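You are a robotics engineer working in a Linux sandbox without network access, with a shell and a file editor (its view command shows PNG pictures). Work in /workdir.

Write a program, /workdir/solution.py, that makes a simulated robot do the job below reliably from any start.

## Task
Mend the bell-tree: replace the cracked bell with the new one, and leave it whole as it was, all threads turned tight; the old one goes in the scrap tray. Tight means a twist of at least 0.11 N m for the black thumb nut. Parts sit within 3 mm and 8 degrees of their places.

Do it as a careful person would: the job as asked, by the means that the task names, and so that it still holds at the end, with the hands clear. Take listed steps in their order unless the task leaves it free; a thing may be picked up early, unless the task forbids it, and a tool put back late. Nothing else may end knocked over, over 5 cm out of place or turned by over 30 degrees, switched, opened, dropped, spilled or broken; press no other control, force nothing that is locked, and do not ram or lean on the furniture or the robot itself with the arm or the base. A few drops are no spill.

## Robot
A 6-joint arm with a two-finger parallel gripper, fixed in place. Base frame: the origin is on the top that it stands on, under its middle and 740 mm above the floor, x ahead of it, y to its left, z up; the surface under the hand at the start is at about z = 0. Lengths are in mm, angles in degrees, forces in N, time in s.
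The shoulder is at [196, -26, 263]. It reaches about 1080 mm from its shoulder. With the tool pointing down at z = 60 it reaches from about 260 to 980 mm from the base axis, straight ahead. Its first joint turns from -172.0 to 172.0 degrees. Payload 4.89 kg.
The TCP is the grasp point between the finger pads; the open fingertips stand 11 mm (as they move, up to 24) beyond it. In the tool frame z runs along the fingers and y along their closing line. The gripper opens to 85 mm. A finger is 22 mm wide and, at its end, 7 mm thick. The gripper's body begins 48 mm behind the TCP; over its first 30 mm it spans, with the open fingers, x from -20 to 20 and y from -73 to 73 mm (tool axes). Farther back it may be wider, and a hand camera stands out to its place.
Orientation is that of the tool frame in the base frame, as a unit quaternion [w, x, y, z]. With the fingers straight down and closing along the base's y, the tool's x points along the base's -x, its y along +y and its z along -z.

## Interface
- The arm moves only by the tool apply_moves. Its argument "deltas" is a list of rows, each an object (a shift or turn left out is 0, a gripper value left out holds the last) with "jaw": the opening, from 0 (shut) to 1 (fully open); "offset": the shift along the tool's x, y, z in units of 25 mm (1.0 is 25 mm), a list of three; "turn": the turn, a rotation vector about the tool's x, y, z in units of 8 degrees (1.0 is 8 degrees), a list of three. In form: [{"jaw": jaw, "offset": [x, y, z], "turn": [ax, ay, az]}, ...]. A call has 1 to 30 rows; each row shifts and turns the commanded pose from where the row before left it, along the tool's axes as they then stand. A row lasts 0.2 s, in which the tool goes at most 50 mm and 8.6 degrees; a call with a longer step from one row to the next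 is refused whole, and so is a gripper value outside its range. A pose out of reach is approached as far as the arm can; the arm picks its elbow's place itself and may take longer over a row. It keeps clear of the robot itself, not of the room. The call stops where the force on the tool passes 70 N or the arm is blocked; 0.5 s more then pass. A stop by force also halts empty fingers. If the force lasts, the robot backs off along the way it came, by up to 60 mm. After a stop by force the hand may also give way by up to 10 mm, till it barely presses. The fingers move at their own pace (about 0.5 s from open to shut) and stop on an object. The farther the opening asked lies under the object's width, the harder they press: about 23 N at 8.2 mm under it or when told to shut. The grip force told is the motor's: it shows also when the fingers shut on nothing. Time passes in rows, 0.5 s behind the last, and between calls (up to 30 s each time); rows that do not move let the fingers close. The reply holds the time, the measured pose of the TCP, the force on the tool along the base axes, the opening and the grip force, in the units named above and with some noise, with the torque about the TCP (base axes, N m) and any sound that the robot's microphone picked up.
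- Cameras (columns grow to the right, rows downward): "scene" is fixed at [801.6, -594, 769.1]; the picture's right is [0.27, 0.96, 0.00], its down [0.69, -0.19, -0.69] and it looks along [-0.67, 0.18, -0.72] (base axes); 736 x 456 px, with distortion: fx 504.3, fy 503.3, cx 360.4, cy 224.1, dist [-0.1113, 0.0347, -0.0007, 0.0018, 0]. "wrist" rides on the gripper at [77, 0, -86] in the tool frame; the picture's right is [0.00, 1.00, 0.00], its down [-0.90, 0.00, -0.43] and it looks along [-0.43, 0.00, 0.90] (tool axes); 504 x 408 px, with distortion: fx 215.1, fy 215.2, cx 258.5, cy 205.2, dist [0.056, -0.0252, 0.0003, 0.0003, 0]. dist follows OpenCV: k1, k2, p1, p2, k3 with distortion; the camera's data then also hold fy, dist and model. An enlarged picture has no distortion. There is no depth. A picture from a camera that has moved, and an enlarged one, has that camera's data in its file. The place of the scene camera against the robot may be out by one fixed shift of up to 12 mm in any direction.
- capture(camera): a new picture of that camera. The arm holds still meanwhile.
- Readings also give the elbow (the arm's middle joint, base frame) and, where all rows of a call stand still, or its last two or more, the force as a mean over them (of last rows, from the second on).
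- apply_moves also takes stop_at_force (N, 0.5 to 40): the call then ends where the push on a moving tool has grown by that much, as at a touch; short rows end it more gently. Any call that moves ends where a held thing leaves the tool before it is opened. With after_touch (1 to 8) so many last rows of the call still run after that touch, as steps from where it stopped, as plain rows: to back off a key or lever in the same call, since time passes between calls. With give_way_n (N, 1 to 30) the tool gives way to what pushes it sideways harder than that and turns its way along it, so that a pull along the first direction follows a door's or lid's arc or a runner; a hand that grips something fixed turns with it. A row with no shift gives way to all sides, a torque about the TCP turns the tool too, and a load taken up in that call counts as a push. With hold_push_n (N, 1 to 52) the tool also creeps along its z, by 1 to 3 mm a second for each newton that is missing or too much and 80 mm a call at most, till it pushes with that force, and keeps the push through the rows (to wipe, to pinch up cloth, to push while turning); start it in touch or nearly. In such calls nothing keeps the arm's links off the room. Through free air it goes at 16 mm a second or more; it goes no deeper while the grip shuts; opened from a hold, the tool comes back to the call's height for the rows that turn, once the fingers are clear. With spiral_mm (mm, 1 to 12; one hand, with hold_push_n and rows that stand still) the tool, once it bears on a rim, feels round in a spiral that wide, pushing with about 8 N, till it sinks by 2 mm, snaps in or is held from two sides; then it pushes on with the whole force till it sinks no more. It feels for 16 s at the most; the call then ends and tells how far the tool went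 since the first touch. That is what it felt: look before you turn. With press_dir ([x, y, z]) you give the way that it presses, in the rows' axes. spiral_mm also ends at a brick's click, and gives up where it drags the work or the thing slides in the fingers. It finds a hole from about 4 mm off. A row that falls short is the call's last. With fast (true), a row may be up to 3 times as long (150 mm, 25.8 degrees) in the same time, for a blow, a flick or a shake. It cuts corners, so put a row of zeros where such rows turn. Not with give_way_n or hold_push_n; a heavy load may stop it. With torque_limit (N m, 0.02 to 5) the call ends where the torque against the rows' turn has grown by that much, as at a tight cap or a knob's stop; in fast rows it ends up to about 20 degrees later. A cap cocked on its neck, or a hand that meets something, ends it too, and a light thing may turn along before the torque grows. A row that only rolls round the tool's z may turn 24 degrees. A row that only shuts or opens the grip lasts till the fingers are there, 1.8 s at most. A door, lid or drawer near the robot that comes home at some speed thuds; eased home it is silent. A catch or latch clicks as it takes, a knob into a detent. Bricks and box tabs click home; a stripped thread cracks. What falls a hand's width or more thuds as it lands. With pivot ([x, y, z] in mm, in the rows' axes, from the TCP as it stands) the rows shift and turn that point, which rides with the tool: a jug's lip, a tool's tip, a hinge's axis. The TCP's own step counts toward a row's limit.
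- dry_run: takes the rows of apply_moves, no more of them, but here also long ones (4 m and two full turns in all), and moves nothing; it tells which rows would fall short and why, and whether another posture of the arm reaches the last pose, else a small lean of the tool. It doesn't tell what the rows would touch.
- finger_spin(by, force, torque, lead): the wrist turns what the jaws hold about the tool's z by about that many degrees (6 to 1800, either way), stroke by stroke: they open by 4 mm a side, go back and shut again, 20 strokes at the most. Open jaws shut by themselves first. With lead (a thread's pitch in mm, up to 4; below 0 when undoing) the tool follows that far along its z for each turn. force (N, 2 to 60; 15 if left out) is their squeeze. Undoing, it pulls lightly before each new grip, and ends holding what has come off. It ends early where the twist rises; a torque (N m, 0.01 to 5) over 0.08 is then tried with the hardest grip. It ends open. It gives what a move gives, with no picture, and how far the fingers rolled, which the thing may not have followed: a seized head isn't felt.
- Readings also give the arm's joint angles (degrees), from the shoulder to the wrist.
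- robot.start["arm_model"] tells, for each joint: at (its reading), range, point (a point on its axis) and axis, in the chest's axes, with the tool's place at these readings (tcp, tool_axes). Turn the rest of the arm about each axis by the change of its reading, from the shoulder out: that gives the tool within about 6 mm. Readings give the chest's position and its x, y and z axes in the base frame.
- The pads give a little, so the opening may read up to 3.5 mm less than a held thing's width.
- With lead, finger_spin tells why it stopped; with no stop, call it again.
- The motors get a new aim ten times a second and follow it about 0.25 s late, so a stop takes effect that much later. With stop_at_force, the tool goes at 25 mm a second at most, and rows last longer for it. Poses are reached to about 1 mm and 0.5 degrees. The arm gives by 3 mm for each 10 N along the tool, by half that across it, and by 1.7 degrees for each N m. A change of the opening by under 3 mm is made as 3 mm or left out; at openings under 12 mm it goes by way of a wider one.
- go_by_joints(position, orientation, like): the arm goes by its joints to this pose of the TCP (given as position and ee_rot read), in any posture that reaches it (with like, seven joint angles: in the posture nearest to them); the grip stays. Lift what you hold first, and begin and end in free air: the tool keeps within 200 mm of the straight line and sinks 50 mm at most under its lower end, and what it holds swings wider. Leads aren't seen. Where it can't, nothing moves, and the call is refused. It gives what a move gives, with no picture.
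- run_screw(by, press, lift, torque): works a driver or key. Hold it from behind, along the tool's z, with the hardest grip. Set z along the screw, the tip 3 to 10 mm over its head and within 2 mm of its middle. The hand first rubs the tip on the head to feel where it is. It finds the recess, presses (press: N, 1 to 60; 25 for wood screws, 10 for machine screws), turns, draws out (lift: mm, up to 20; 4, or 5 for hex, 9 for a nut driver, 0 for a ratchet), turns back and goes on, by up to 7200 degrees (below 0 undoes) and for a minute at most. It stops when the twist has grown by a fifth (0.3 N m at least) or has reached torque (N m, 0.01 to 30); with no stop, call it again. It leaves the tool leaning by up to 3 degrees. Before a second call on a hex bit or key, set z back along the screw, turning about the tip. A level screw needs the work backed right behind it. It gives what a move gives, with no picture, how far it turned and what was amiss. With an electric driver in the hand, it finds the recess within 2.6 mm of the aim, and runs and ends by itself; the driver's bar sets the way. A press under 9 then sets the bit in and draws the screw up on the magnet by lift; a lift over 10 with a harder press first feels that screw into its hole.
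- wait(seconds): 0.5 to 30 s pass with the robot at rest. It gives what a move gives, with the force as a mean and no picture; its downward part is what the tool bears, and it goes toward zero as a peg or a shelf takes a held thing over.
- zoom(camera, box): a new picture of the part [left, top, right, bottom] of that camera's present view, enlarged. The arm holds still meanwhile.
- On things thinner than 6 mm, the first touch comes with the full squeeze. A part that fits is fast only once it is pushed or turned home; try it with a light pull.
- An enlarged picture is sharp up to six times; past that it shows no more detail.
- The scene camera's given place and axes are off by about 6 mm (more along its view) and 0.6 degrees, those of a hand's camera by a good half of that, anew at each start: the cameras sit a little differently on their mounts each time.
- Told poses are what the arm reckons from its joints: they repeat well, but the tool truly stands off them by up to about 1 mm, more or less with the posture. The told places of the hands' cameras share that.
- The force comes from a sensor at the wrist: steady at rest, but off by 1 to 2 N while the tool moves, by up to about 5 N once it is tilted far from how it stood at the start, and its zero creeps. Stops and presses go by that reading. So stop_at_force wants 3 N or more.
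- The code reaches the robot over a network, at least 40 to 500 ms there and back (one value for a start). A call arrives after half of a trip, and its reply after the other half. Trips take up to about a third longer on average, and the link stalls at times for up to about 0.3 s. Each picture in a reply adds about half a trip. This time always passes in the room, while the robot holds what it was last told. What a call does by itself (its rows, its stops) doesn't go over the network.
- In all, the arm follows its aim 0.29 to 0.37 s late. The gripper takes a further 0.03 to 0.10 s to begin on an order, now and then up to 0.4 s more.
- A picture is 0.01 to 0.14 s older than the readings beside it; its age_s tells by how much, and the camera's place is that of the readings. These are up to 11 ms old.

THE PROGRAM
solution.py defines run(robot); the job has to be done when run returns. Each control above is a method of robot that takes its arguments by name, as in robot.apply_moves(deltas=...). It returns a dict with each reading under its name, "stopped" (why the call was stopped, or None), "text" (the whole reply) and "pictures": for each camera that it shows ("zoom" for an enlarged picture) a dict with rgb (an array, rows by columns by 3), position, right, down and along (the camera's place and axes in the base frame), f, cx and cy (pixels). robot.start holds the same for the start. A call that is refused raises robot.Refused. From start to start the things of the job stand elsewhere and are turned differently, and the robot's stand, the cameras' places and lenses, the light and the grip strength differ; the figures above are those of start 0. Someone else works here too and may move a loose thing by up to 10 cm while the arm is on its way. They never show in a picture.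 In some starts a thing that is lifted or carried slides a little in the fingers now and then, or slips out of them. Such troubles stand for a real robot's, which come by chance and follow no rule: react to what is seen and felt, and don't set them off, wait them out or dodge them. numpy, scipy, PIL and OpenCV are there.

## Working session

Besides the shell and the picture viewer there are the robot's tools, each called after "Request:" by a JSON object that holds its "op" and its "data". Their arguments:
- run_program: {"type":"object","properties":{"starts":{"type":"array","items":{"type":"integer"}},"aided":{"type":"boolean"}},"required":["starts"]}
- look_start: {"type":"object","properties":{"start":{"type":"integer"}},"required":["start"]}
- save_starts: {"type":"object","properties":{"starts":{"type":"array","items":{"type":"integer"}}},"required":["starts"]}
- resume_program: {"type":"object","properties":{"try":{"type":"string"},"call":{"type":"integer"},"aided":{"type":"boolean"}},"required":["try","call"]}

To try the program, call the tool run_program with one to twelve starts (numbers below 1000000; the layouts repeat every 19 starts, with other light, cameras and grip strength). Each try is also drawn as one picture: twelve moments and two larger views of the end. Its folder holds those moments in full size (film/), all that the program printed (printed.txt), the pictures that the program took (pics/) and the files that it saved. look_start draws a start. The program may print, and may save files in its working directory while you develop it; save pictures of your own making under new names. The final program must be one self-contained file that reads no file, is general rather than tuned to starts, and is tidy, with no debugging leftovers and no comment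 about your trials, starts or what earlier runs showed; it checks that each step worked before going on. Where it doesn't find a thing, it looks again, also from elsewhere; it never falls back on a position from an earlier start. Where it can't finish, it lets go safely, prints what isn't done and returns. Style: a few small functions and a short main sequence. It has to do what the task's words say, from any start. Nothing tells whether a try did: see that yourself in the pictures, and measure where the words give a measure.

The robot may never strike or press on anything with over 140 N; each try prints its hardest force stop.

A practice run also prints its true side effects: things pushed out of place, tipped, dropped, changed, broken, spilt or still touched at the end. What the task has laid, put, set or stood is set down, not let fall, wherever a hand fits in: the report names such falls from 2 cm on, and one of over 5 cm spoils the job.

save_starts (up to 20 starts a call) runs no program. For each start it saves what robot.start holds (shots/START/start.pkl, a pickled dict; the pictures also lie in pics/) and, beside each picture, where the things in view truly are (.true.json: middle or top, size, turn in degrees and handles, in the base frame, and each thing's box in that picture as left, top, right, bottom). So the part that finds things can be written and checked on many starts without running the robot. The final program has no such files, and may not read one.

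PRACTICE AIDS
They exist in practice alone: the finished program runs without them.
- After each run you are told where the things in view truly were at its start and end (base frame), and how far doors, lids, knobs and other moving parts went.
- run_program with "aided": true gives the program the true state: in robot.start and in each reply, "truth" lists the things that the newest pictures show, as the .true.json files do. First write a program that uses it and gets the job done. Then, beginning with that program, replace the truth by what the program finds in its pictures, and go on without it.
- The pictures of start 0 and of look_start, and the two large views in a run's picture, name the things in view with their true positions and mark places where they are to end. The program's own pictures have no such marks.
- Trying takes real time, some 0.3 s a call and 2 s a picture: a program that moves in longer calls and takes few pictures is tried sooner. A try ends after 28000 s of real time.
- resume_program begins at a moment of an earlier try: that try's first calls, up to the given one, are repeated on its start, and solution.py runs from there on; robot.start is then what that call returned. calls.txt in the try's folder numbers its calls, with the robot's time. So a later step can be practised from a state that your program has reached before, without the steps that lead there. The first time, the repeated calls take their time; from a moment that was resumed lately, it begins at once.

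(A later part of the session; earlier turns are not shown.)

Request:
{"op": "run_program", "data": {"starts": [1013,1014,1015,1016,1017,1018,1019,52011,52012,52013,52014,52015]}}

```text
start 1013: the program ran to its end; ended at 890 s after 354 calls; force stops 0; side effects: none; picture: runs/030_start1013/film.png
truly, at the start (base frame, mm): bell tree stand middle [304.0, -493.0, 97.0], turned 134.0 degrees; brass bell middle [304.0, -493.0, 52.0], turned 134.0 degrees; brass bell middle [304.0, -493.0, 75.0], turned 134.0 degrees; brass bell middle [304.0, -493.0, 99.0], turned 134.0 degrees; new bell middle [125.0, -329.0, 23.0], turned 122.0 degrees; brass bell middle [304.0, -493.0, 147.0], turned 134.0 degrees; brass bell middle [304.0, -493.0, 171.0], turned 134.0 degrees; black thumb nut middle [304.0, -493.0, 190.0], turned 134.0 degrees; cracked bell middle [304.0, -493.0, 123.0], turned 134.0 degrees; scrap tray top [364.0, -668.0, 4.0], turned 135.0 degrees
truly, at the end (base frame, mm): bell tree stand middle [304.0, -492.0, 97.0], turned 134.0 degrees; brass bell middle [304.0, -492.0, 51.0], turned 134.0 degrees; brass bell middle [304.0, -492.0, 75.0], turned 134.0 degrees; brass bell middle [304.0, -492.0, 99.0], turned 133.0 degrees; steel spacer middle [304.0, -492.0, 121.0], turned 133.0 degrees; new bell middle [305.0, -493.0, 123.0], turned 116.0 degrees; brass bell middle [305.0, -493.0, 147.0], turned 44.0 degrees; steel spacer middle [305.0, -493.0, 169.0], turned 132.0 degrees; brass bell middle [304.0, -492.0, 171.0], turned 136.0 degrees; black thumb nut middle [304.0, -492.0, 189.0], turned 126.0 degrees; cracked bell middle [363.0, -666.0, 15.0], turned 151.0 degrees; scrap tray top [364.0, -668.0, 4.0], turned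 135.0 degrees; scrap tray middle [364.0, -668.0, 13.0], turned 135.0 degrees; felted board middle [65.0, -372.0, 6.0], turned 124.0 degrees

start 1014: the program ran to its end; ended at 857 s after 370 calls; force stops 0; side effects: none; picture: runs/030_start1014/film.png
truly, at the start (base frame, mm): bell tree stand middle [582.0, -298.0, 97.0], turned 168.0 degrees; brass bell middle [582.0, -298.0, 52.0], turned 168.0 degrees; brass bell middle [582.0, -298.0, 75.0], turned 168.0 degrees; brass bell middle [582.0, -298.0, 99.0], turned 168.0 degrees; new bell middle [261.0, -190.0, 23.0], turned 123.0 degrees; brass bell middle [582.0, -298.0, 147.0], turned 168.0 degrees; brass bell middle [582.0, -298.0, 171.0], turned 168.0 degrees; black thumb nut middle [582.0, -298.0, 190.0], turned 168.0 degrees; cracked bell middle [582.0, -298.0, 123.0], turned 168.0 degrees; scrap tray top [734.0, -213.0, 4.0], turned -176.0 degrees; felted board middle [320.0, -215.0, 6.0], turned 180.0 degrees; bell tree leaflet middle [203.0, -479.0, 133.0], turned 170.0 degrees; scrap tray middle [734.0, -213.0, 13.0], turned -176.0 degrees
truly, at the end (base frame, mm): bell tree stand middle [583.0, -298.0, 97.0], turned 168.0 degrees; brass bell middle [582.0, -298.0, 52.0], turned 168.0 degrees; brass bell middle [582.0, -298.0, 75.0], turned 168.0 degrees; brass bell middle [582.0, -298.0, 99.0], turned 168.0 degrees; steel spacer middle [582.0, -298.0, 121.0], turned 168.0 degrees; new bell middle [583.0, -298.0, 123.0], turned 171.0 degrees; brass bell middle [583.0, -299.0, 147.0], turned 153.0 degrees; steel spacer middle [583.0, -299.0, 169.0], turned 142.0 degrees; brass bell middle [583.0, -299.0, 171.0], turned 153.0 degrees; black thumb nut middle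 [583.0, -298.0, 190.0], turned 100.0 degrees; cracked bell middle [731.0, -213.0, 15.0], turned -133.0 degrees; scrap tray top [734.0, -213.0, 4.0], turned -176.0 degrees; scrap tray middle [734.0, -213.0, 13.0], turned -176.0 degrees; felted board middle [320.0, -215.0, 6.0], turned -180.0 degrees
Trying again: the spacer 2 slipped out of the fingers.

start 1015: the program ran to its end; ended at 1041 s after 469 calls; force stops 0; side effects: none; picture: runs/030_start1015/film.png
truly, at the start (base frame, mm): bell tree stand middle [219.0, -521.0, 97.0], turned 115.0 degrees; brass bell middle [219.0, -521.0, 52.0], turned 115.0 degrees; brass bell middle [219.0, -521.0, 75.0], turned 115.0 degrees; brass bell middle [219.0, -521.0, 99.0], turned 115.0 degrees; new bell middle [-20.0, -309.0, 18.0], turned -31.0 degrees; brass bell middle [219.0, -521.0, 147.0], turned 115.0 degrees; brass bell middle [219.0, -521.0, 171.0], turned 115.0 degrees; black thumb nut middle [219.0, -521.0, 190.0], turned 115.0 degrees; cracked bell middle [219.0, -521.0, 123.0], turned 115.0 degrees; scrap tray top [364.0, -598.0, 4.0], turned 135.0 degrees
truly, at the end (base frame, mm): bell tree stand middle [220.0, -521.0, 97.0], turned 115.0 degrees; brass bell middle [219.0, -521.0, 52.0], turned 115.0 degrees; brass bell middle [219.0, -521.0, 75.0], turned 115.0 degrees; brass bell middle [219.0, -521.0, 99.0], turned 115.0 degrees; new bell middle [220.0, -521.0, 123.0], turned -3.0 degrees; brass bell middle [219.0, -520.0, 147.0], turned -141.0 degrees; steel spacer middle [219.0, -521.0, 169.0], turned 142.0 degrees; brass bell middle [220.0, -520.0, 171.0], turned 99.0 degrees; black thumb nut middle [220.0, -521.0, 190.0], turned 117.0 degrees; cracked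 bell middle [364.0, -597.0, 15.0], turned 172.0 degrees; scrap tray top [364.0, -598.0, 4.0], turned 135.0 degrees; scrap tray middle [364.0, -598.0, 13.0], turned 135.0 degrees; felted board middle [76.0, -309.0, 6.0], turned 137.0 degrees
Trying again: the spacer 1 slipped out of the fingers.
Trying again: the spacer 2 slipped out of the fingers.
Trying again: the new bell needs another grip.

start 1016: the program ran to its end; ended at 883 s after 400 calls; force stops 0; side effects: none; picture: runs/030_start1016/film.png
truly, at the start (base frame, mm): bell tree stand middle [577.0, -248.0, 97.0], turned -179.0 degrees; brass bell middle [577.0, -248.0, 52.0], turned -179.0 degrees; brass bell middle [577.0, -248.0, 75.0], turned -179.0 degrees; brass bell middle [577.0, -248.0, 99.0], turned -179.0 degrees; new bell middle [373.0, -267.0, 19.0], turned -169.0 degrees; brass bell middle [577.0, -248.0, 147.0], turned -179.0 degrees; brass bell middle [577.0, -248.0, 171.0], turned -179.0 degrees; black thumb nut middle [577.0, -248.0, 190.0], turned -179.0 degrees; cracked bell middle [577.0, -248.0, 123.0], turned -179.0 degrees; scrap tray top [730.0, -215.0, 4.0], turned 180.0 degrees; felted board middle [306.0, -207.0, 6.0], turned -175.0 degrees; scrap tray middle [730.0, -215.0, 13.0], turned 180.0 degrees
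truly, at the end (base frame, mm): bell tree stand middle [577.0, -248.0, 97.0], turned -180.0 degrees; brass bell middle [577.0, -248.0, 51.0], turned -180.0 degrees; brass bell middle [577.0, -248.0, 75.0], turned -180.0 degrees; brass bell middle [577.0, -248.0, 99.0], turned -180.0 degrees; new bell middle [576.0, -247.0, 123.0], turned 147.0 degrees; brass bell middle [578.0, -247.0, 147.0], turned -172.0 degrees; steel spacer middle [576.0, -248.0, 169.0], turned -137.0 degrees; brass bell middle [577.0, -248.0, 171.0], turned -143.0 degrees; black thumb nut middle [577.0, -248.0, 189.0], turned -179.0 degrees; cracked bell middle [733.0, -212.0, 15.0], turned -169.0 degrees; scrap tray top [730.0, -215.0, 4.0], turned 180.0 degrees; scrap tray middle [730.0, -215.0, 13.0], turned 180.0 degrees; felted board middle [306.0, -207.0, 6.0], turned -175.0 degrees; bell tree leaflet middle [233.0, -444.0, 133.0], turned -178.0 degrees
Trying again: the bell 2 slipped out of the fingers.
Trying again: the bell 1 is not where it should be.

start 1017: the program ran to its end; ended at 843 s after 331 calls; force stops 0; side effects: none; picture: runs/030_start1017/film.png
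truly, at the start (base frame, mm): bell tree stand middle [542.0, -252.0, 97.0], turned -167.0 degrees; brass bell middle [542.0, -252.0, 52.0], turned -167.0 degrees; brass bell middle [542.0, -252.0, 75.0], turned -167.0 degrees; brass bell middle [542.0, -252.0, 99.0], turned -167.0 degrees; new bell middle [266.0, -250.0, 23.0], turned 143.0 degrees; brass bell middle [542.0, -252.0, 147.0], turned -167.0 degrees; brass bell middle [542.0, -252.0, 171.0], turned -167.0 degrees; black thumb nut middle [542.0, -252.0, 190.0], turned -167.0 degrees; cracked bell middle [542.0, -252.0, 123.0], turned -167.0 degrees; scrap tray top [718.0, -217.0, 4.0], turned 177.0 degrees; bell tree leaflet middle [176.0, -422.0, 133.0], turned -177.0 degrees
truly, at the end (base frame, mm): bell tree stand middle [542.0, -252.0, 97.0], turned -167.0 degrees; brass bell middle [542.0, -252.0, 51.0], turned -167.0 degrees; brass bell middle [542.0, -252.0, 75.0], turned -167.0 degrees; brass bell middle [542.0, -252.0, 99.0], turned -167.0 degrees; new bell middle [542.0, -251.0, 123.0], turned 130.0 degrees; brass bell middle [542.0, -251.0, 147.0], turned 177.0 degrees; steel spacer middle [542.0, -252.0, 169.0], turned -169.0 degrees; brass bell middle [542.0, -251.0, 171.0], turned -148.0 degrees; black thumb nut middle [542.0, -252.0, 189.0], turned 147.0 degrees; cracked bell middle [719.0, -218.0, 15.0], turned -121.0 degrees; scrap tray top [719.0, -217.0, 4.0], turned 177.0 degrees; scrap tray middle [719.0, -217.0, 13.0], turned 177.0 degrees; felted board middle [302.0, -210.0, 6.0], turned -177.0 degrees

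start 1018: the program ran to its end; ended at 864 s after 338 calls; force stops 0; side effects: none; picture: runs/030_start1018/film.png
truly, at the start (base frame, mm): bell tree stand middle [551.0, -286.0, 97.0], turned 159.0 degrees; brass bell middle [551.0, -286.0, 52.0], turned 159.0 degrees; brass bell middle [551.0, -286.0, 75.0], turned 159.0 degrees; brass bell middle [551.0, -286.0, 99.0], turned 159.0 degrees; new bell middle [381.0, -129.0, 23.0], turned -165.0 degrees; brass bell middle [551.0, -286.0, 147.0], turned 159.0 degrees; brass bell middle [551.0, -286.0, 171.0], turned 159.0 degrees; black thumb nut middle [551.0, -286.0, 190.0], turned 159.0 degrees; cracked bell middle [551.0, -286.0, 123.0], turned 159.0 degrees; scrap tray top [731.0, -215.0, 4.0], turned 171.0 degrees; felted board middle [324.0, -175.0, 6.0], turned 176.0 degrees; bell tree leaflet middle [234.0, -474.0, 133.0], turned -168.0 degrees
truly, at the end (base frame, mm): bell tree stand middle [552.0, -286.0, 97.0], turned 159.0 degrees; brass bell middle [552.0, -285.0, 52.0], turned 159.0 degrees; brass bell middle [552.0, -285.0, 75.0], turned 159.0 degrees; brass bell middle [552.0, -285.0, 99.0], turned 159.0 degrees; new bell middle [552.0, -285.0, 123.0], turned -165.0 degrees; steel spacer middle [551.0, -286.0, 145.0], turned 156.0 degrees; brass bell middle [552.0, -285.0, 147.0], turned 159.0 degrees; steel spacer middle [552.0, -285.0, 169.0], turned 127.0 degrees; brass bell middle [551.0, -286.0, 171.0], turned 159.0 degrees; black thumb nut middle [552.0, -286.0, 190.0], turned -172.0 degrees; cracked bell middle [732.0, -214.0, 15.0], turned -156.0 degrees; scrap tray top [731.0, -215.0, 4.0], turned 171.0 degrees; scrap tray middle [731.0, -215.0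, 13.0], turned 171.0 degrees; felted board middle [324.0, -175.0, 6.0], turned 176.0 degrees; bell tree leaflet middle [234.0, -474.0, 133.0], turned -168.0 degrees

start 1019: the program ran to its end; ended at 963 s after 390 calls; force stops 0; side effects: none; picture: runs/030_start1019/film.png
truly, at the start (base frame, mm): bell tree stand middle [268.0, -460.0, 97.0], turned 79.0 degrees; brass bell middle [268.0, -460.0, 52.0], turned 79.0 degrees; brass bell middle [268.0, -460.0, 75.0], turned 79.0 degrees; brass bell middle [268.0, -460.0, 99.0], turned 79.0 degrees; new bell middle [16.0, -377.0, 23.0], turned -47.0 degrees; brass bell middle [268.0, -460.0, 147.0], turned 79.0 degrees; brass bell middle [268.0, -460.0, 171.0], turned 79.0 degrees; black thumb nut middle [268.0, -460.0, 190.0], turned 79.0 degrees; cracked bell middle [268.0, -460.0, 123.0], turned 79.0 degrees; scrap tray top [356.0, -664.0, 4.0], turned 150.0 degrees; bell tree leaflet middle [-137.0, -477.0, 133.0], turned 127.0 degrees; felted board middle [74.0, -378.0, 6.0], turned 135.0 degrees
truly, at the end (base frame, mm): bell tree stand middle [267.0, -460.0, 97.0], turned 79.0 degrees; brass bell middle [267.0, -460.0, 52.0], turned 79.0 degrees; brass bell middle [267.0, -460.0, 75.0], turned 79.0 degrees; brass bell middle [267.0, -460.0, 99.0], turned 79.0 degrees; new bell middle [266.0, -461.0, 123.0], turned -56.0 degrees; brass bell middle [267.0, -460.0, 147.0], turned 20.0 degrees; brass bell middle [267.0, -461.0, 171.0], turned 64.0 degrees; black thumb nut middle [267.0, -460.0, 190.0], turned 84.0 degrees; cracked bell middle [356.0, -664.0, 15.0], turned 99.0 degrees; scrap tray top [356.0, -664.0, 4.0], turned 150.0 degrees; felted board middle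 [74.0, -378.0, 6.0], turned 135.0 degrees; scrap tray middle [356.0, -664.0, 13.0], turned 150.0 degrees; bell tree leaflet middle [-137.0, -477.0, 133.0], turned 127.0 degrees
Trying again: the spacer 2 slipped out of the fingers.

start 52011: the program ran to its end; ended at 1050 s after 531 calls; force stops 0; side effects: none; picture: runs/030_start52011/film.png
truly, at the start (base frame, mm): bell tree stand middle [219.0, -521.0, 97.0], turned 115.0 degrees; brass bell middle [219.0, -521.0, 52.0], turned 115.0 degrees; brass bell middle [219.0, -521.0, 75.0], turned 115.0 degrees; brass bell middle [219.0, -521.0, 99.0], turned 115.0 degrees; new bell middle [-20.0, -309.0, 18.0], turned -31.0 degrees; brass bell middle [219.0, -521.0, 147.0], turned 115.0 degrees; brass bell middle [219.0, -521.0, 171.0], turned 115.0 degrees; black thumb nut middle [219.0, -521.0, 190.0], turned 115.0 degrees; cracked bell middle [219.0, -521.0, 123.0], turned 115.0 degrees; scrap tray top [364.0, -598.0, 4.0], turned 135.0 degrees
truly, at the end (base frame, mm): bell tree stand middle [220.0, -521.0, 97.0], turned 115.0 degrees; brass bell middle [219.0, -521.0, 52.0], turned 115.0 degrees; brass bell middle [219.0, -521.0, 75.0], turned 115.0 degrees; brass bell middle [219.0, -521.0, 99.0], turned 115.0 degrees; new bell middle [219.0, -522.0, 123.0], turned -32.0 degrees; steel spacer middle [219.0, -521.0, 145.0], turned 176.0 degrees; brass bell middle [219.0, -521.0, 147.0], turned 162.0 degrees; steel spacer middle [220.0, -521.0, 169.0], turned 140.0 degrees; brass bell middle [219.0, -521.0, 171.0], turned 174.0 degrees; black thumb nut middle [220.0, -521.0, 189.0], turned 102.0 degrees; cracked bell middle [362.0, -599.0, 15.0], turned 153.0 degrees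; scrap tray top [364.0, -598.0, 4.0], turned 135.0 degrees; scrap tray middle [364.0, -598.0, 13.0], turned 135.0 degrees; felted board middle [76.0, -309.0, 6.0], turned 137.0 degrees
Trying again: the bell 1 slipped out of the fingers.
Trying again: the bell 1 slipped out of the fingers.
Trying again: the bell 2 slipped out of the fingers.
Trying again: the cracked bell slipped out of the fingers.

start 52012: the program ran to its end; ended at 786 s after 343 calls; force stops 0; side effects: none; picture: runs/030_start52012/film.png
truly, at the start (base frame, mm): bell tree stand middle [577.0, -248.0, 97.0], turned -179.0 degrees; brass bell middle [577.0, -248.0, 52.0], turned -179.0 degrees; brass bell middle [577.0, -248.0, 75.0], turned -179.0 degrees; brass bell middle [577.0, -248.0, 99.0], turned -179.0 degrees; new bell middle [373.0, -267.0, 19.0], turned -169.0 degrees; brass bell middle [577.0, -248.0, 147.0], turned -179.0 degrees; brass bell middle [577.0, -248.0, 171.0], turned -179.0 degrees; black thumb nut middle [577.0, -248.0, 190.0], turned -179.0 degrees; cracked bell middle [577.0, -248.0, 123.0], turned -179.0 degrees; scrap tray top [730.0, -215.0, 4.0], turned 180.0 degrees; bell tree leaflet middle [233.0, -444.0, 133.0], turned -178.0 degrees
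truly, at the end (base frame, mm): bell tree stand middle [577.0, -248.0, 97.0], turned -180.0 degrees; brass bell middle [577.0, -247.0, 52.0], turned -180.0 degrees; brass bell middle [577.0, -247.0, 75.0], turned -180.0 degrees; brass bell middle [577.0, -247.0, 99.0], turned 180.0 degrees; new bell middle [578.0, -247.0, 123.0], turned 148.0 degrees; steel spacer middle [577.0, -247.0, 145.0], turned 164.0 degrees; brass bell middle [577.0, -247.0, 147.0], turned 179.0 degrees; steel spacer middle [577.0, -247.0, 169.0], turned -165.0 degrees; brass bell middle [577.0, -247.0, 171.0], turned -169.0 degrees; black thumb nut middle [577.0, -248.0, 190.0], turned 140.0 degrees; cracked bell middle [732.0, -214.0, 15.0], turned -169.0 degrees; scrap tray top [730.0, -215.0, 4.0], turned -180.0 degrees; scrap tray middle [730.0, -215.0, 13.0], turned -180.0 degrees; felted board middle [306.0, -207.0, 6.0], turned -175.0 degrees; bell tree leaflet middle [233.0, -444.0, 133.0], turned -178.0 degrees

start 52013: the program ran to its end; ended at 987 s after 348 calls; force stops 0; side effects: none; picture: runs/030_start52013/film.png
truly, at the start (base frame, mm): bell tree stand middle [542.0, -252.0, 97.0], turned -167.0 degrees; brass bell middle [542.0, -252.0, 52.0], turned -167.0 degrees; brass bell middle [542.0, -252.0, 75.0], turned -167.0 degrees; brass bell middle [542.0, -252.0, 99.0], turned -167.0 degrees; new bell middle [266.0, -250.0, 23.0], turned 143.0 degrees; brass bell middle [542.0, -252.0, 147.0], turned -167.0 degrees; brass bell middle [542.0, -252.0, 171.0], turned -167.0 degrees; black thumb nut middle [542.0, -252.0, 190.0], turned -167.0 degrees; cracked bell middle [542.0, -252.0, 123.0], turned -167.0 degrees; scrap tray top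 [718.0, -217.0, 4.0], turned 177.0 degrees; scrap tray middle [718.0, -217.0, 13.0], turned 177.0 degrees
truly, at the end (base frame, mm): bell tree stand middle [542.0, -253.0, 97.0], turned -167.0 degrees; brass bell middle [541.0, -253.0, 52.0], turned -167.0 degrees; brass bell middle [541.0, -253.0, 75.0], turned -167.0 degrees; brass bell middle [541.0, -253.0, 99.0], turned -168.0 degrees; new bell middle [542.0, -253.0, 123.0], turned 142.0 degrees; brass bell middle [541.0, -253.0, 147.0], turned -165.0 degrees; steel spacer middle [542.0, -254.0, 169.0], turned 175.0 degrees; brass bell middle [541.0, -254.0, 171.0], turned -165.0 degrees; black thumb nut middle [542.0, -253.0, 190.0], turned -156.0 degrees; cracked bell middle [718.0, -218.0, 15.0], turned -139.0 degrees; scrap tray top [718.0, -217.0, 4.0], turned 177.0 degrees; scrap tray middle [718.0, -217.0, 13.0], turned 177.0 degrees; felted board middle [302.0, -210.0, 6.0], turned -177.0 degrees

start 52014: the program ran to its end; ended at 816 s after 372 calls; force stops 0; side effects: none; picture: runs/030_start52014/film.png
truly, at the start (base frame, mm): bell tree stand middle [551.0, -286.0, 97.0], turned 159.0 degrees; brass bell middle [551.0, -286.0, 52.0], turned 159.0 degrees; brass bell middle [551.0, -286.0, 75.0], turned 159.0 degrees; brass bell middle [551.0, -286.0, 99.0], turned 159.0 degrees; new bell middle [381.0, -129.0, 23.0], turned -165.0 degrees; brass bell middle [551.0, -286.0, 147.0], turned 159.0 degrees; brass bell middle [551.0, -286.0, 171.0], turned 159.0 degrees; black thumb nut middle [551.0, -286.0, 190.0], turned 159.0 degrees; cracked bell middle [551.0, -286.0, 123.0], turned 159.0 degrees; scrap tray top [731.0, -215.0, 4.0], turned 171.0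 degrees
truly, at the end (base frame, mm): bell tree stand middle [552.0, -286.0, 97.0], turned 159.0 degrees; brass bell middle [551.0, -286.0, 51.0], turned 159.0 degrees; brass bell middle [551.0, -286.0, 75.0], turned 159.0 degrees; brass bell middle [551.0, -285.0, 99.0], turned 159.0 degrees; new bell middle [552.0, -285.0, 123.0], turned -165.0 degrees; steel spacer middle [551.0, -286.0, 145.0], turned 174.0 degrees; brass bell middle [552.0, -285.0, 147.0], turned 174.0 degrees; steel spacer middle [552.0, -285.0, 169.0], turned 143.0 degrees; brass bell middle [552.0, -286.0, 171.0], turned 159.0 degrees; black thumb nut middle [552.0, -286.0, 189.0], turned 162.0 degrees; cracked bell middle [728.0, -216.0, 15.0], turned 40.0 degrees; scrap tray top [731.0, -215.0, 4.0], turned 171.0 degrees; scrap tray middle [731.0, -215.0, 13.0], turned 171.0 degrees; felted board middle [324.0, -175.0, 6.0], turned 176.0 degrees; bell tree leaflet middle [234.0, -474.0, 133.0], turned -168.0 degrees
Trying again: the cracked bell slipped out of the fingers.

start 52015: the program ran to its end; ended at 845 s after 402 calls; force stops 0; side effects: none; picture: runs/030_start52015/film.png
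truly, at the start (base frame, mm): bell tree stand middle [268.0, -460.0, 97.0], turned 79.0 degrees; brass bell middle [268.0, -460.0, 52.0], turned 79.0 degrees; brass bell middle [268.0, -460.0, 75.0], turned 79.0 degrees; brass bell middle [268.0, -460.0, 99.0], turned 79.0 degrees; new bell middle [16.0, -377.0, 23.0], turned -47.0 degrees; brass bell middle [268.0, -460.0, 147.0], turned 79.0 degrees; brass bell middle [268.0, -460.0, 171.0], turned 79.0 degrees; black thumb nut middle [268.0, -460.0, 190.0], turned 79.0 degrees; cracked bell middle [268.0, -460.0, 123.0], turned 79.0 degrees; scrap tray top [356.0, -664.0, 4.0], turned 150.0 degrees
truly, at the end (base frame, mm): bell tree stand middle [268.0, -460.0, 97.0], turned 79.0 degrees; brass bell middle [267.0, -460.0, 52.0], turned 79.0 degrees; brass bell middle [267.0, -460.0, 75.0], turned 79.0 degrees; brass bell middle [267.0, -460.0, 99.0], turned 79.0 degrees; new bell middle [267.0, -460.0, 123.0], turned -56.0 degrees; brass bell middle [268.0, -461.0, 147.0], turned 62.0 degrees; brass bell middle [268.0, -460.0, 171.0], turned 78.0 degrees; black thumb nut middle [268.0, -460.0, 190.0], turned 92.0 degrees; cracked bell middle [356.0, -663.0, 15.0], turned 127.0 degrees; scrap tray top [356.0, -664.0, 4.0], turned 150.0 degrees; felted board middle [74.0, -378.0, 6.0], turned 135.0 degrees; scrap tray middle [356.0, -664.0, 13.0], turned 150.0 degrees; bell tree leaflet middle [-137.0, -477.0, 133.0], turned 127.0 degrees
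```

View /workdir/runs/030_start52011/film.png

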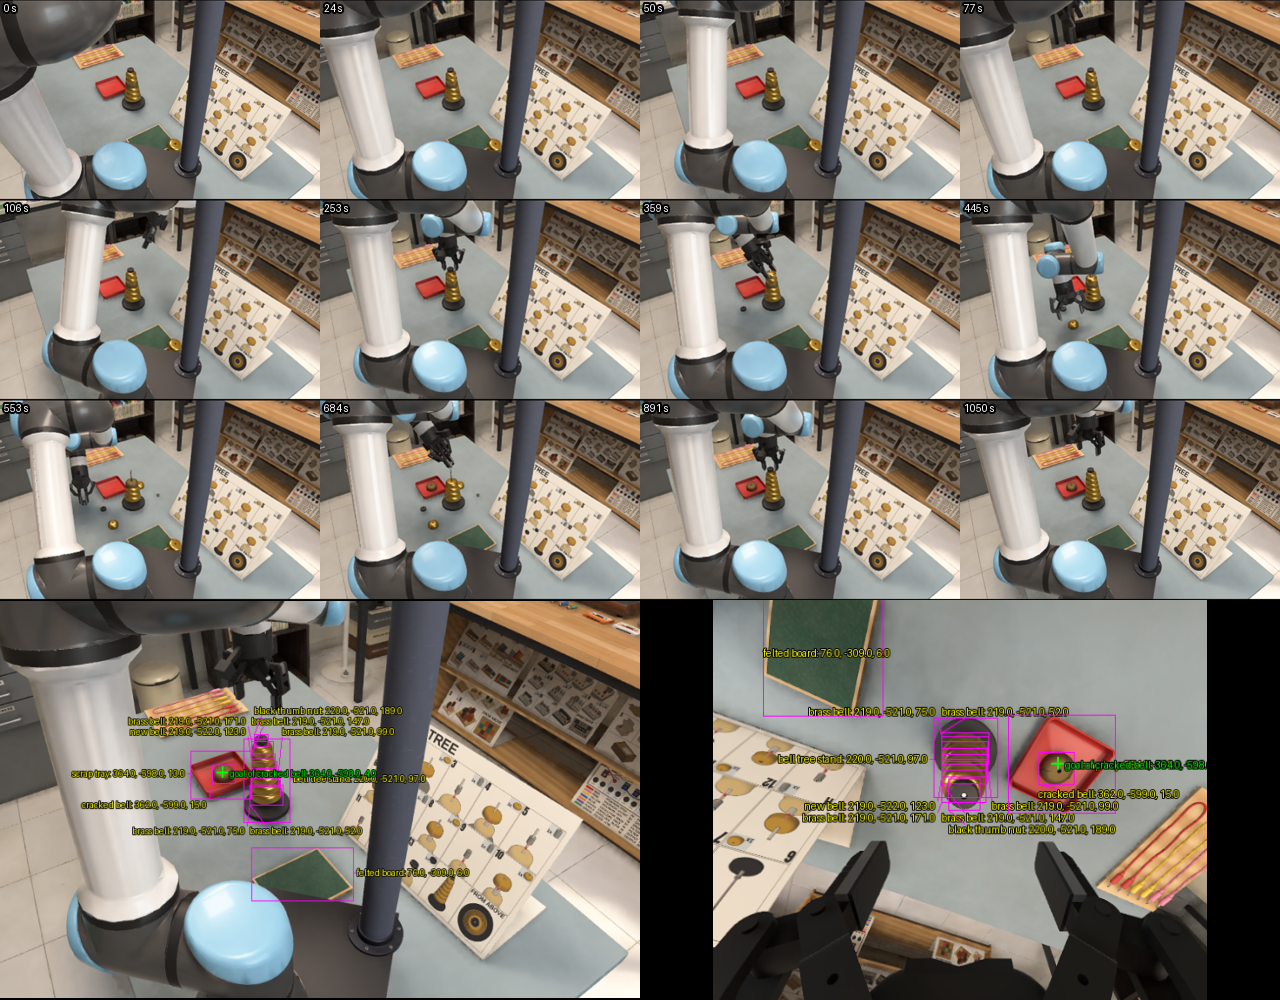

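Request:
{"op": "run_program", "data": {"starts": [310007,410233,523119,600481,712345,808080,909091,150150,271828,314159,161803,777001]}}

```text
start 310007: the program ran to its end; ended at 895 s after 393 calls; force stops 0; side effects: none; picture: runs/031_start310007/film.png
truly, at the start (base frame, mm): bell tree stand middle [329.0, -450.0, 97.0], turned 130.0 degrees; brass bell middle [329.0, -450.0, 52.0], turned 130.0 degrees; brass bell middle [329.0, -450.0, 75.0], turned 130.0 degrees; brass bell middle [329.0, -450.0, 99.0], turned 130.0 degrees; new bell middle [43.0, -346.0, 23.0], turned -14.0 degrees; brass bell middle [329.0, -450.0, 147.0], turned 130.0 degrees; brass bell middle [329.0, -450.0, 171.0], turned 130.0 degrees; black thumb nut middle [329.0, -450.0, 190.0], turned 130.0 degrees; cracked bell middle [329.0, -450.0, 123.0], turned 130.0 degrees; scrap tray top [389.0, -626.0, 4.0], turned 127.0 degrees; bell tree leaflet middle [-124.0, -430.0, 133.0], turned 141.0 degrees
truly, at the end (base frame, mm): bell tree stand middle [330.0, -450.0, 97.0], turned 130.0 degrees; brass bell middle [330.0, -450.0, 52.0], turned 130.0 degrees; brass bell middle [330.0, -450.0, 75.0], turned 130.0 degrees; brass bell middle [330.0, -450.0, 99.0], turned 130.0 degrees; new bell middle [330.0, -450.0, 123.0], turned -16.0 degrees; brass bell middle [330.0, -450.0, 147.0], turned 70.0 degrees; steel spacer middle [330.0, -450.0, 169.0], turned 129.0 degrees; brass bell middle [330.0, -450.0, 171.0], turned 114.0 degrees; black thumb nut middle [330.0, -450.0, 190.0], turned 128.0 degrees; cracked bell middle [388.0, -626.0, 15.0], turned 56.0 degrees; scrap tray top [389.0, -626.0, 4.0], turned 127.0 degrees; scrap tray middle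 [389.0, -626.0, 13.0], turned 127.0 degrees; felted board middle [110.0, -343.0, 6.0], turned 135.0 degrees

start 410233: the program ran to its end; ended at 781 s after 354 calls; force stops 0; side effects: none; picture: runs/031_start410233/film.png
truly, at the start (base frame, mm): bell tree stand middle [312.0, -435.0, 97.0], turned -166.0 degrees; brass bell middle [312.0, -435.0, 52.0], turned -166.0 degrees; brass bell middle [312.0, -435.0, 75.0], turned -166.0 degrees; brass bell middle [312.0, -435.0, 99.0], turned -166.0 degrees; new bell middle [181.0, -284.0, 19.0], turned 171.0 degrees; brass bell middle [312.0, -435.0, 147.0], turned -166.0 degrees; brass bell middle [312.0, -435.0, 171.0], turned -166.0 degrees; black thumb nut middle [312.0, -435.0, 190.0], turned -166.0 degrees; cracked bell middle [312.0, -435.0, 123.0], turned -166.0 degrees; scrap tray top [407.0, -642.0, 4.0], turned 126.0 degrees; bell tree leaflet middle [-113.0, -485.0, 133.0], turned 118.0 degrees
truly, at the end (base frame, mm): bell tree stand middle [312.0, -435.0, 97.0], turned -166.0 degrees; brass bell middle [311.0, -435.0, 52.0], turned -167.0 degrees; brass bell middle [311.0, -435.0, 75.0], turned -167.0 degrees; brass bell middle [311.0, -435.0, 99.0], turned -167.0 degrees; new bell middle [312.0, -435.0, 123.0], turned 171.0 degrees; steel spacer middle [311.0, -436.0, 145.0], turned 132.0 degrees; brass bell middle [311.0, -436.0, 147.0], turned -180.0 degrees; steel spacer middle [311.0, -436.0, 169.0], turned -175.0 degrees; brass bell middle [311.0, -435.0, 171.0], turned -172.0 degrees; black thumb nut middle [312.0, -435.0, 190.0], turned -170.0 degrees; cracked bell middle [407.0, -643.0, 15.0], turned 126.0 degrees; scrap tray top [407.0, -642.0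, 4.0], turned 126.0 degrees; felted board middle [110.0, -341.0, 6.0], turned 138.0 degrees; scrap tray middle [407.0, -642.0, 13.0], turned 126.0 degrees

start 523119: the program ran to its end; ended at 893 s after 345 calls; force stops 0; side effects: none; picture: runs/031_start523119/film.png
truly, at the start (base frame, mm): bell tree stand middle [551.0, -286.0, 97.0], turned 159.0 degrees; brass bell middle [551.0, -286.0, 52.0], turned 159.0 degrees; brass bell middle [551.0, -286.0, 75.0], turned 159.0 degrees; brass bell middle [551.0, -286.0, 99.0], turned 159.0 degrees; new bell middle [381.0, -129.0, 23.0], turned -165.0 degrees; brass bell middle [551.0, -286.0, 147.0], turned 159.0 degrees; brass bell middle [551.0, -286.0, 171.0], turned 159.0 degrees; black thumb nut middle [551.0, -286.0, 190.0], turned 159.0 degrees; cracked bell middle [551.0, -286.0, 123.0], turned 159.0 degrees; scrap tray top [731.0, -215.0, 4.0], turned 171.0 degrees
truly, at the end (base frame, mm): bell tree stand middle [551.0, -286.0, 97.0], turned 159.0 degrees; brass bell middle [551.0, -286.0, 52.0], turned 159.0 degrees; brass bell middle [551.0, -286.0, 75.0], turned 159.0 degrees; brass bell middle [551.0, -286.0, 99.0], turned 159.0 degrees; new bell middle [552.0, -287.0, 123.0], turned -165.0 degrees; brass bell middle [551.0, -286.0, 147.0], turned 144.0 degrees; steel spacer middle [552.0, -286.0, 169.0], turned 159.0 degrees; brass bell middle [551.0, -287.0, 171.0], turned 174.0 degrees; black thumb nut middle [551.0, -286.0, 189.0], turned 74.0 degrees; cracked bell middle [732.0, -217.0, 15.0], turned -126.0 degrees; scrap tray top [731.0, -215.0, 4.0], turned 171.0 degrees; scrap tray middle [731.0, -215.0, 13.0], turned 171.0 degrees; felted board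 middle [324.0, -175.0, 6.0], turned 176.0 degrees; bell tree leaflet middle [234.0, -474.0, 133.0], turned -168.0 degrees

start 600481: the program ran to its end; ended at 775 s after 356 calls; force stops 0; side effects: none; picture: runs/031_start600481/film.png
truly, at the start (base frame, mm): bell tree stand middle [266.0, -456.0, 97.0], turned 132.0 degrees; brass bell middle [266.0, -456.0, 52.0], turned 132.0 degrees; brass bell middle [266.0, -456.0, 75.0], turned 132.0 degrees; brass bell middle [266.0, -456.0, 99.0], turned 132.0 degrees; new bell middle [0.0, -435.0, 19.0], turned 24.0 degrees; brass bell middle [266.0, -456.0, 147.0], turned 132.0 degrees; brass bell middle [266.0, -456.0, 171.0], turned 132.0 degrees; black thumb nut middle [266.0, -456.0, 190.0], turned 132.0 degrees; cracked bell middle [266.0, -456.0, 123.0], turned 132.0 degrees; scrap tray top [372.0, -679.0, 4.0], turned 127.0 degrees
truly, at the end (base frame, mm): bell tree stand middle [265.0, -457.0, 97.0], turned 132.0 degrees; brass bell middle [265.0, -457.0, 52.0], turned 132.0 degrees; brass bell middle [265.0, -457.0, 75.0], turned 132.0 degrees; brass bell middle [265.0, -457.0, 99.0], turned 131.0 degrees; new bell middle [265.0, -458.0, 123.0], turned -3.0 degrees; brass bell middle [265.0, -457.0, 147.0], turned 133.0 degrees; steel spacer middle [265.0, -458.0, 169.0], turned 133.0 degrees; brass bell middle [264.0, -457.0, 171.0], turned 135.0 degrees; black thumb nut middle [265.0, -457.0, 190.0], turned 135.0 degrees; cracked bell middle [371.0, -679.0, 15.0], turned 167.0 degrees; scrap tray top [372.0, -679.0, 4.0], turned 127.0 degrees; felted board middle [74.0, -378.0, 6.0], turned 135.0 degrees; scrap tray middle [372.0, -679.0, 13.0], turned 127.0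 degrees; bell tree leaflet middle [-129.0, -543.0, 133.0], turned 133.0 degrees

start 712345: the program ran to its end; ended at 860 s after 342 calls; force stops 0; side effects: none; picture: runs/031_start712345/film.png
truly, at the start (base frame, mm): bell tree stand middle [568.0, -239.0, 97.0], turned -136.0 degrees; brass bell middle [568.0, -239.0, 52.0], turned -136.0 degrees; brass bell middle [568.0, -239.0, 75.0], turned -136.0 degrees; brass bell middle [568.0, -239.0, 99.0], turned -136.0 degrees; new bell middle [299.0, -243.0, 23.0], turned 91.0 degrees; brass bell middle [568.0, -239.0, 147.0], turned -136.0 degrees; brass bell middle [568.0, -239.0, 171.0], turned -136.0 degrees; black thumb nut middle [568.0, -239.0, 190.0], turned -136.0 degrees; cracked bell middle [568.0, -239.0, 123.0], turned -136.0 degrees; scrap tray top [736.0, -212.0, 4.0], turned 177.0 degrees; bell tree leaflet middle [251.0, -443.0, 133.0], turned -170.0 degrees
truly, at the end (base frame, mm): bell tree stand middle [568.0, -239.0, 97.0], turned -136.0 degrees; brass bell middle [567.0, -239.0, 52.0], turned -136.0 degrees; brass bell middle [567.0, -239.0, 75.0], turned -136.0 degrees; brass bell middle [567.0, -239.0, 99.0], turned -137.0 degrees; new bell middle [567.0, -240.0, 123.0], turned 90.0 degrees; brass bell middle [567.0, -239.0, 147.0], turned -154.0 degrees; steel spacer middle [568.0, -240.0, 169.0], turned -137.0 degrees; brass bell middle [568.0, -239.0, 171.0], turned -131.0 degrees; black thumb nut middle [568.0, -239.0, 190.0], turned -136.0 degrees; cracked bell middle [736.0, -212.0, 15.0], turned -96.0 degrees; scrap tray top [736.0, -212.0, 4.0], turned 177.0 degrees; scrap tray middle [736.0, -212.0, 13.0], turned 177.0 degrees; felted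 board middle [320.0, -215.0, 6.0], turned -180.0 degrees; bell tree leaflet middle [251.0, -443.0, 133.0], turned -170.0 degrees

start 808080: the program ran to its end; ended at 870 s after 338 calls; force stops 0; side effects: none; picture: runs/031_start808080/film.png
truly, at the start (base frame, mm): bell tree stand middle [542.0, -252.0, 97.0], turned -167.0 degrees; brass bell middle [542.0, -252.0, 52.0], turned -167.0 degrees; brass bell middle [542.0, -252.0, 75.0], turned -167.0 degrees; brass bell middle [542.0, -252.0, 99.0], turned -167.0 degrees; new bell middle [266.0, -250.0, 23.0], turned 143.0 degrees; brass bell middle [542.0, -252.0, 147.0], turned -167.0 degrees; brass bell middle [542.0, -252.0, 171.0], turned -167.0 degrees; black thumb nut middle [542.0, -252.0, 190.0], turned -167.0 degrees; cracked bell middle [542.0, -252.0, 123.0], turned -167.0 degrees; scrap tray top [718.0, -217.0, 4.0], turned 177.0 degrees; bell tree leaflet middle [176.0, -422.0, 133.0], turned -177.0 degrees; felted board middle [302.0, -210.0, 6.0], turned -177.0 degrees
truly, at the end (base frame, mm): bell tree stand middle [542.0, -252.0, 97.0], turned -167.0 degrees; brass bell middle [542.0, -253.0, 52.0], turned -167.0 degrees; brass bell middle [542.0, -253.0, 75.0], turned -167.0 degrees; brass bell middle [542.0, -253.0, 99.0], turned -167.0 degrees; new bell middle [542.0, -252.0, 123.0], turned 131.0 degrees; brass bell middle [542.0, -253.0, 147.0], turned 177.0 degrees; steel spacer middle [542.0, -252.0, 169.0], turned 177.0 degrees; brass bell middle [541.0, -252.0, 171.0], turned -167.0 degrees; black thumb nut middle [542.0, -252.0, 190.0], turned -140.0 degrees; cracked bell middle [717.0, -218.0, 15.0], turned -123.0 degrees; scrap tray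 top [718.0, -217.0, 4.0], turned 177.0 degrees; scrap tray middle [718.0, -217.0, 13.0], turned 177.0 degrees; felted board middle [302.0, -210.0, 6.0], turned -177.0 degrees

start 909091: the program ran to its end; ended at 830 s after 396 calls; force stops 0; side effects: none; picture: runs/031_start909091/film.png
truly, at the start (base frame, mm): bell tree stand middle [227.0, -450.0, 97.0], turned 160.0 degrees; brass bell middle [227.0, -450.0, 52.0], turned 160.0 degrees; brass bell middle [227.0, -450.0, 75.0], turned 160.0 degrees; brass bell middle [227.0, -450.0, 99.0], turned 160.0 degrees; new bell middle [72.0, -392.0, 19.0], turned -91.0 degrees; brass bell middle [227.0, -450.0, 147.0], turned 160.0 degrees; brass bell middle [227.0, -450.0, 171.0], turned 160.0 degrees; black thumb nut middle [227.0, -450.0, 190.0], turned 160.0 degrees; cracked bell middle [227.0, -450.0, 123.0], turned 160.0 degrees; scrap tray top [354.0, -592.0, 4.0], turned 137.0 degrees
truly, at the end (base frame, mm): bell tree stand middle [227.0, -451.0, 97.0], turned 160.0 degrees; brass bell middle [227.0, -451.0, 52.0], turned 160.0 degrees; brass bell middle [227.0, -451.0, 75.0], turned 160.0 degrees; brass bell middle [227.0, -451.0, 99.0], turned 159.0 degrees; new bell middle [227.0, -451.0, 123.0], turned -106.0 degrees; steel spacer middle [227.0, -450.0, 145.0], turned 145.0 degrees; brass bell middle [227.0, -451.0, 147.0], turned -170.0 degrees; steel spacer middle [227.0, -450.0, 169.0], turned -156.0 degrees; brass bell middle [227.0, -451.0, 171.0], turned 174.0 degrees; black thumb nut middle [227.0, -451.0, 189.0], turned 62.0 degrees; cracked bell middle [355.0, -593.0, 15.0], turned -175.0 degrees; scrap tray top [354.0, -592.0, 4.0], turned 137.0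 degrees; scrap tray middle [354.0, -592.0, 13.0], turned 137.0 degrees; felted board middle [63.0, -300.0, 6.0], turned 135.0 degrees
Trying again: the new bell slipped out of the fingers.

start 150150: the program ran to its end; ended at 992 s after 386 calls; force stops 0; side effects: none; picture: runs/031_start150150/film.png
truly, at the start (base frame, mm): bell tree stand middle [268.0, -460.0, 97.0], turned 79.0 degrees; brass bell middle [268.0, -460.0, 52.0], turned 79.0 degrees; brass bell middle [268.0, -460.0, 75.0], turned 79.0 degrees; brass bell middle [268.0, -460.0, 99.0], turned 79.0 degrees; new bell middle [16.0, -377.0, 23.0], turned -47.0 degrees; brass bell middle [268.0, -460.0, 147.0], turned 79.0 degrees; brass bell middle [268.0, -460.0, 171.0], turned 79.0 degrees; black thumb nut middle [268.0, -460.0, 190.0], turned 79.0 degrees; cracked bell middle [268.0, -460.0, 123.0], turned 79.0 degrees; scrap tray top [356.0, -664.0, 4.0], turned 150.0 degrees
truly, at the end (base frame, mm): bell tree stand middle [268.0, -460.0, 97.0], turned 79.0 degrees; brass bell middle [268.0, -460.0, 52.0], turned 79.0 degrees; brass bell middle [268.0, -460.0, 75.0], turned 79.0 degrees; brass bell middle [268.0, -460.0, 99.0], turned 79.0 degrees; new bell middle [269.0, -460.0, 123.0], turned -37.0 degrees; brass bell middle [268.0, -461.0, 147.0], turned 64.0 degrees; steel spacer middle [268.0, -460.0, 169.0], turned 76.0 degrees; brass bell middle [269.0, -460.0, 171.0], turned 79.0 degrees; black thumb nut middle [268.0, -460.0, 189.0], turned 80.0 degrees; cracked bell middle [352.0, -664.0, 15.0], turned 119.0 degrees; scrap tray top [356.0, -664.0, 4.0], turned 150.0 degrees; felted board middle [74.0, -378.0, 6.0], turned 135.0 degrees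; scrap tray middle [356.0, -664.0, 13.0], turned 150.0 degrees
Trying again: the spacer 2 is not where it should be.

start 271828: the program ran to its end; ended at 903 s after 379 calls; force stops 0; side effects: none; picture: runs/031_start271828/film.png
truly, at the start (base frame, mm): bell tree stand middle [201.0, -412.0, 97.0], turned 164.0 degrees; brass bell middle [201.0, -412.0, 52.0], turned 164.0 degrees; brass bell middle [201.0, -412.0, 75.0], turned 164.0 degrees; brass bell middle [201.0, -412.0, 99.0], turned 164.0 degrees; new bell middle [22.0, -313.0, 23.0], turned 116.0 degrees; brass bell middle [201.0, -412.0, 147.0], turned 164.0 degrees; brass bell middle [201.0, -412.0, 171.0], turned 164.0 degrees; black thumb nut middle [201.0, -412.0, 190.0], turned 164.0 degrees; cracked bell middle [201.0, -412.0, 123.0], turned 164.0 degrees; scrap tray top [331.0, -629.0, 4.0], turned 134.0 degrees
truly, at the end (base frame, mm): bell tree stand middle [201.0, -412.0, 97.0], turned 164.0 degrees; brass bell middle [200.0, -413.0, 52.0], turned 164.0 degrees; brass bell middle [200.0, -413.0, 75.0], turned 164.0 degrees; brass bell middle [200.0, -413.0, 99.0], turned 164.0 degrees; new bell middle [201.0, -413.0, 123.0], turned 120.0 degrees; brass bell middle [200.0, -413.0, 147.0], turned 178.0 degrees; steel spacer middle [200.0, -413.0, 169.0], turned 148.0 degrees; brass bell middle [200.0, -413.0, 171.0], turned 164.0 degrees; black thumb nut middle [201.0, -412.0, 189.0], turned 165.0 degrees; cracked bell middle [332.0, -629.0, 15.0], turned -155.0 degrees; scrap tray top [331.0, -629.0, 4.0], turned 134.0 degrees; felted board middle [39.0, -343.0, 6.0], turned 135.0 degrees; scrap tray middle [331.0, -629.0, 13.0], turned 134.0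 degrees; bell tree leaflet middle [-130.0, -477.0, 133.0], turned 140.0 degrees
Trying again: the bell 2 is not where it should be.

start 314159: the program ran to its end; ended at 761 s after 347 calls; force stops 0; side effects: none; picture: runs/031_start314159/film.png
truly, at the start (base frame, mm): bell tree stand middle [554.0, -292.0, 97.0], turned -158.0 degrees; brass bell middle [554.0, -292.0, 52.0], turned -158.0 degrees; brass bell middle [554.0, -292.0, 75.0], turned -158.0 degrees; brass bell middle [554.0, -292.0, 99.0], turned -158.0 degrees; new bell middle [391.0, -142.0, 20.0], turned -127.0 degrees; brass bell middle [554.0, -292.0, 147.0], turned -158.0 degrees; brass bell middle [554.0, -292.0, 171.0], turned -158.0 degrees; black thumb nut middle [554.0, -292.0, 190.0], turned -158.0 degrees; cracked bell middle [554.0, -292.0, 123.0], turned -158.0 degrees; scrap tray top [729.0, -208.0, 4.0], turned 168.0 degrees; bell tree leaflet middle [226.0, -462.0, 133.0], turned 180.0 degrees
truly, at the end (base frame, mm): bell tree stand middle [554.0, -292.0, 97.0], turned -159.0 degrees; brass bell middle [554.0, -292.0, 52.0], turned -159.0 degrees; brass bell middle [554.0, -292.0, 75.0], turned -159.0 degrees; brass bell middle [554.0, -292.0, 99.0], turned -159.0 degrees; new bell middle [555.0, -292.0, 123.0], turned -129.0 degrees; brass bell middle [555.0, -293.0, 147.0], turned -179.0 degrees; steel spacer middle [554.0, -292.0, 169.0], turned -141.0 degrees; brass bell middle [554.0, -292.0, 171.0], turned -84.0 degrees; black thumb nut middle [554.0, -292.0, 190.0], turned 137.0 degrees; cracked bell middle [729.0, -207.0, 15.0], turned -88.0 degrees; scrap tray top [729.0, -208.0, 4.0], turned 168.0 degrees; scrap tray middle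 [729.0, -208.0, 13.0], turned 168.0 degrees; felted board middle [326.0, -204.0, 6.0], turned -171.0 degrees; bell tree leaflet middle [226.0, -462.0, 133.0], turned 180.0 degrees

start 161803: the program ran to its end; ended at 935 s after 354 calls; force stops 0; side effects: none; picture: runs/031_start161803/film.png
truly, at the start (base frame, mm): bell tree stand middle [199.0, -550.0, 97.0], turned 110.0 degrees; brass bell middle [199.0, -550.0, 52.0], turned 110.0 degrees; brass bell middle [199.0, -550.0, 75.0], turned 110.0 degrees; brass bell middle [199.0, -550.0, 99.0], turned 110.0 degrees; new bell middle [145.0, -335.0, 23.0], turned -177.0 degrees; brass bell middle [199.0, -550.0, 147.0], turned 110.0 degrees; brass bell middle [199.0, -550.0, 171.0], turned 110.0 degrees; black thumb nut middle [199.0, -550.0, 190.0], turned 110.0 degrees; cracked bell middle [199.0, -550.0, 123.0], turned 110.0 degrees; scrap tray top [364.0, -668.0, 4.0], turned 135.0 degrees; bell tree leaflet middle [-163.0, -489.0, 133.0], turned 140.0 degrees; felted board middle [77.0, -372.0, 6.0], turned 139.0 degrees
truly, at the end (base frame, mm): bell tree stand middle [199.0, -550.0, 97.0], turned 111.0 degrees; brass bell middle [198.0, -550.0, 52.0], turned 110.0 degrees; brass bell middle [198.0, -550.0, 75.0], turned 110.0 degrees; brass bell middle [198.0, -550.0, 99.0], turned 110.0 degrees; new bell middle [199.0, -550.0, 123.0], turned 177.0 degrees; brass bell middle [199.0, -550.0, 147.0], turned 112.0 degrees; brass bell middle [198.0, -550.0, 171.0], turned 92.0 degrees; black thumb nut middle [199.0, -550.0, 189.0], turned 102.0 degrees; cracked bell middle [364.0, -668.0, 15.0], turned 156.0 degrees; scrap tray top [364.0, -668.0, 4.0], turned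 135.0 degrees; scrap tray middle [364.0, -668.0, 13.0], turned 135.0 degrees; felted board middle [77.0, -372.0, 6.0], turned 139.0 degrees; bell tree leaflet middle [-163.0, -489.0, 133.0], turned 140.0 degrees

start 777001: the program ran to its end; ended at 845 s after 388 calls; force stops 0; side effects: none; picture: runs/031_start777001/film.png
truly, at the start (base frame, mm): bell tree stand middle [204.0, -560.0, 97.0], turned 108.0 degrees; brass bell middle [204.0, -560.0, 52.0], turned 108.0 degrees; brass bell middle [204.0, -560.0, 75.0], turned 108.0 degrees; brass bell middle [204.0, -560.0, 99.0], turned 108.0 degrees; new bell middle [-13.0, -363.0, 23.0], turned 108.0 degrees; brass bell middle [205.0, -560.0, 147.0], turned 108.0 degrees; brass bell middle [205.0, -560.0, 171.0], turned 108.0 degrees; black thumb nut middle [204.0, -560.0, 190.0], turned 108.0 degrees; cracked bell middle [204.0, -560.0, 123.0], turned 108.0 degrees; scrap tray top [377.0, -672.0, 4.0], turned 122.0 degrees; bell tree leaflet middle [-171.0, -501.0, 133.0], turned 145.0 degrees
truly, at the end (base frame, mm): bell tree stand middle [204.0, -560.0, 97.0], turned 108.0 degrees; brass bell middle [204.0, -560.0, 52.0], turned 108.0 degrees; brass bell middle [204.0, -560.0, 75.0], turned 108.0 degrees; brass bell middle [204.0, -560.0, 99.0], turned 108.0 degrees; new bell middle [204.0, -560.0, 123.0], turned 127.0 degrees; brass bell middle [204.0, -561.0, 147.0], turned 107.0 degrees; steel spacer middle [204.0, -561.0, 169.0], turned 111.0 degrees; brass bell middle [204.0, -560.0, 171.0], turned 93.0 degrees; black thumb nut middle [204.0, -560.0, 190.0], turned 143.0 degrees; cracked bell middle [377.0, -672.0, 15.0], turned 158.0 degrees; scrap tray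 top [377.0, -673.0, 4.0], turned 122.0 degrees; scrap tray middle [377.0, -673.0, 13.0], turned 122.0 degrees; felted board middle [68.0, -371.0, 6.0], turned 132.0 degrees; bell tree leaflet middle [-171.0, -501.0, 133.0], turned 145.0 degrees
Trying again: the spacer 1 is not where it should be.
```

```bash
cd /workdir && cmp solution.py runs/031_start777001/solution.py && cmp solution.py runs/030_start1013/solution.py && echo same && for k in "slipped" "not where" "another grip" "not mended" "tight"; do echo "$k: tries $(grep -l "$k" runs/03[01]_*/printed.txt | wc -l) events $(cat runs/03[01]_*/printed.txt | grep -c "$k")"; done
```

```text
same
slipped: tries 7 events 11
not where: tries 4 events 4
another grip: tries 1 events 1
not mended: tries 0 events 0
tight: tries 0 events 0
```

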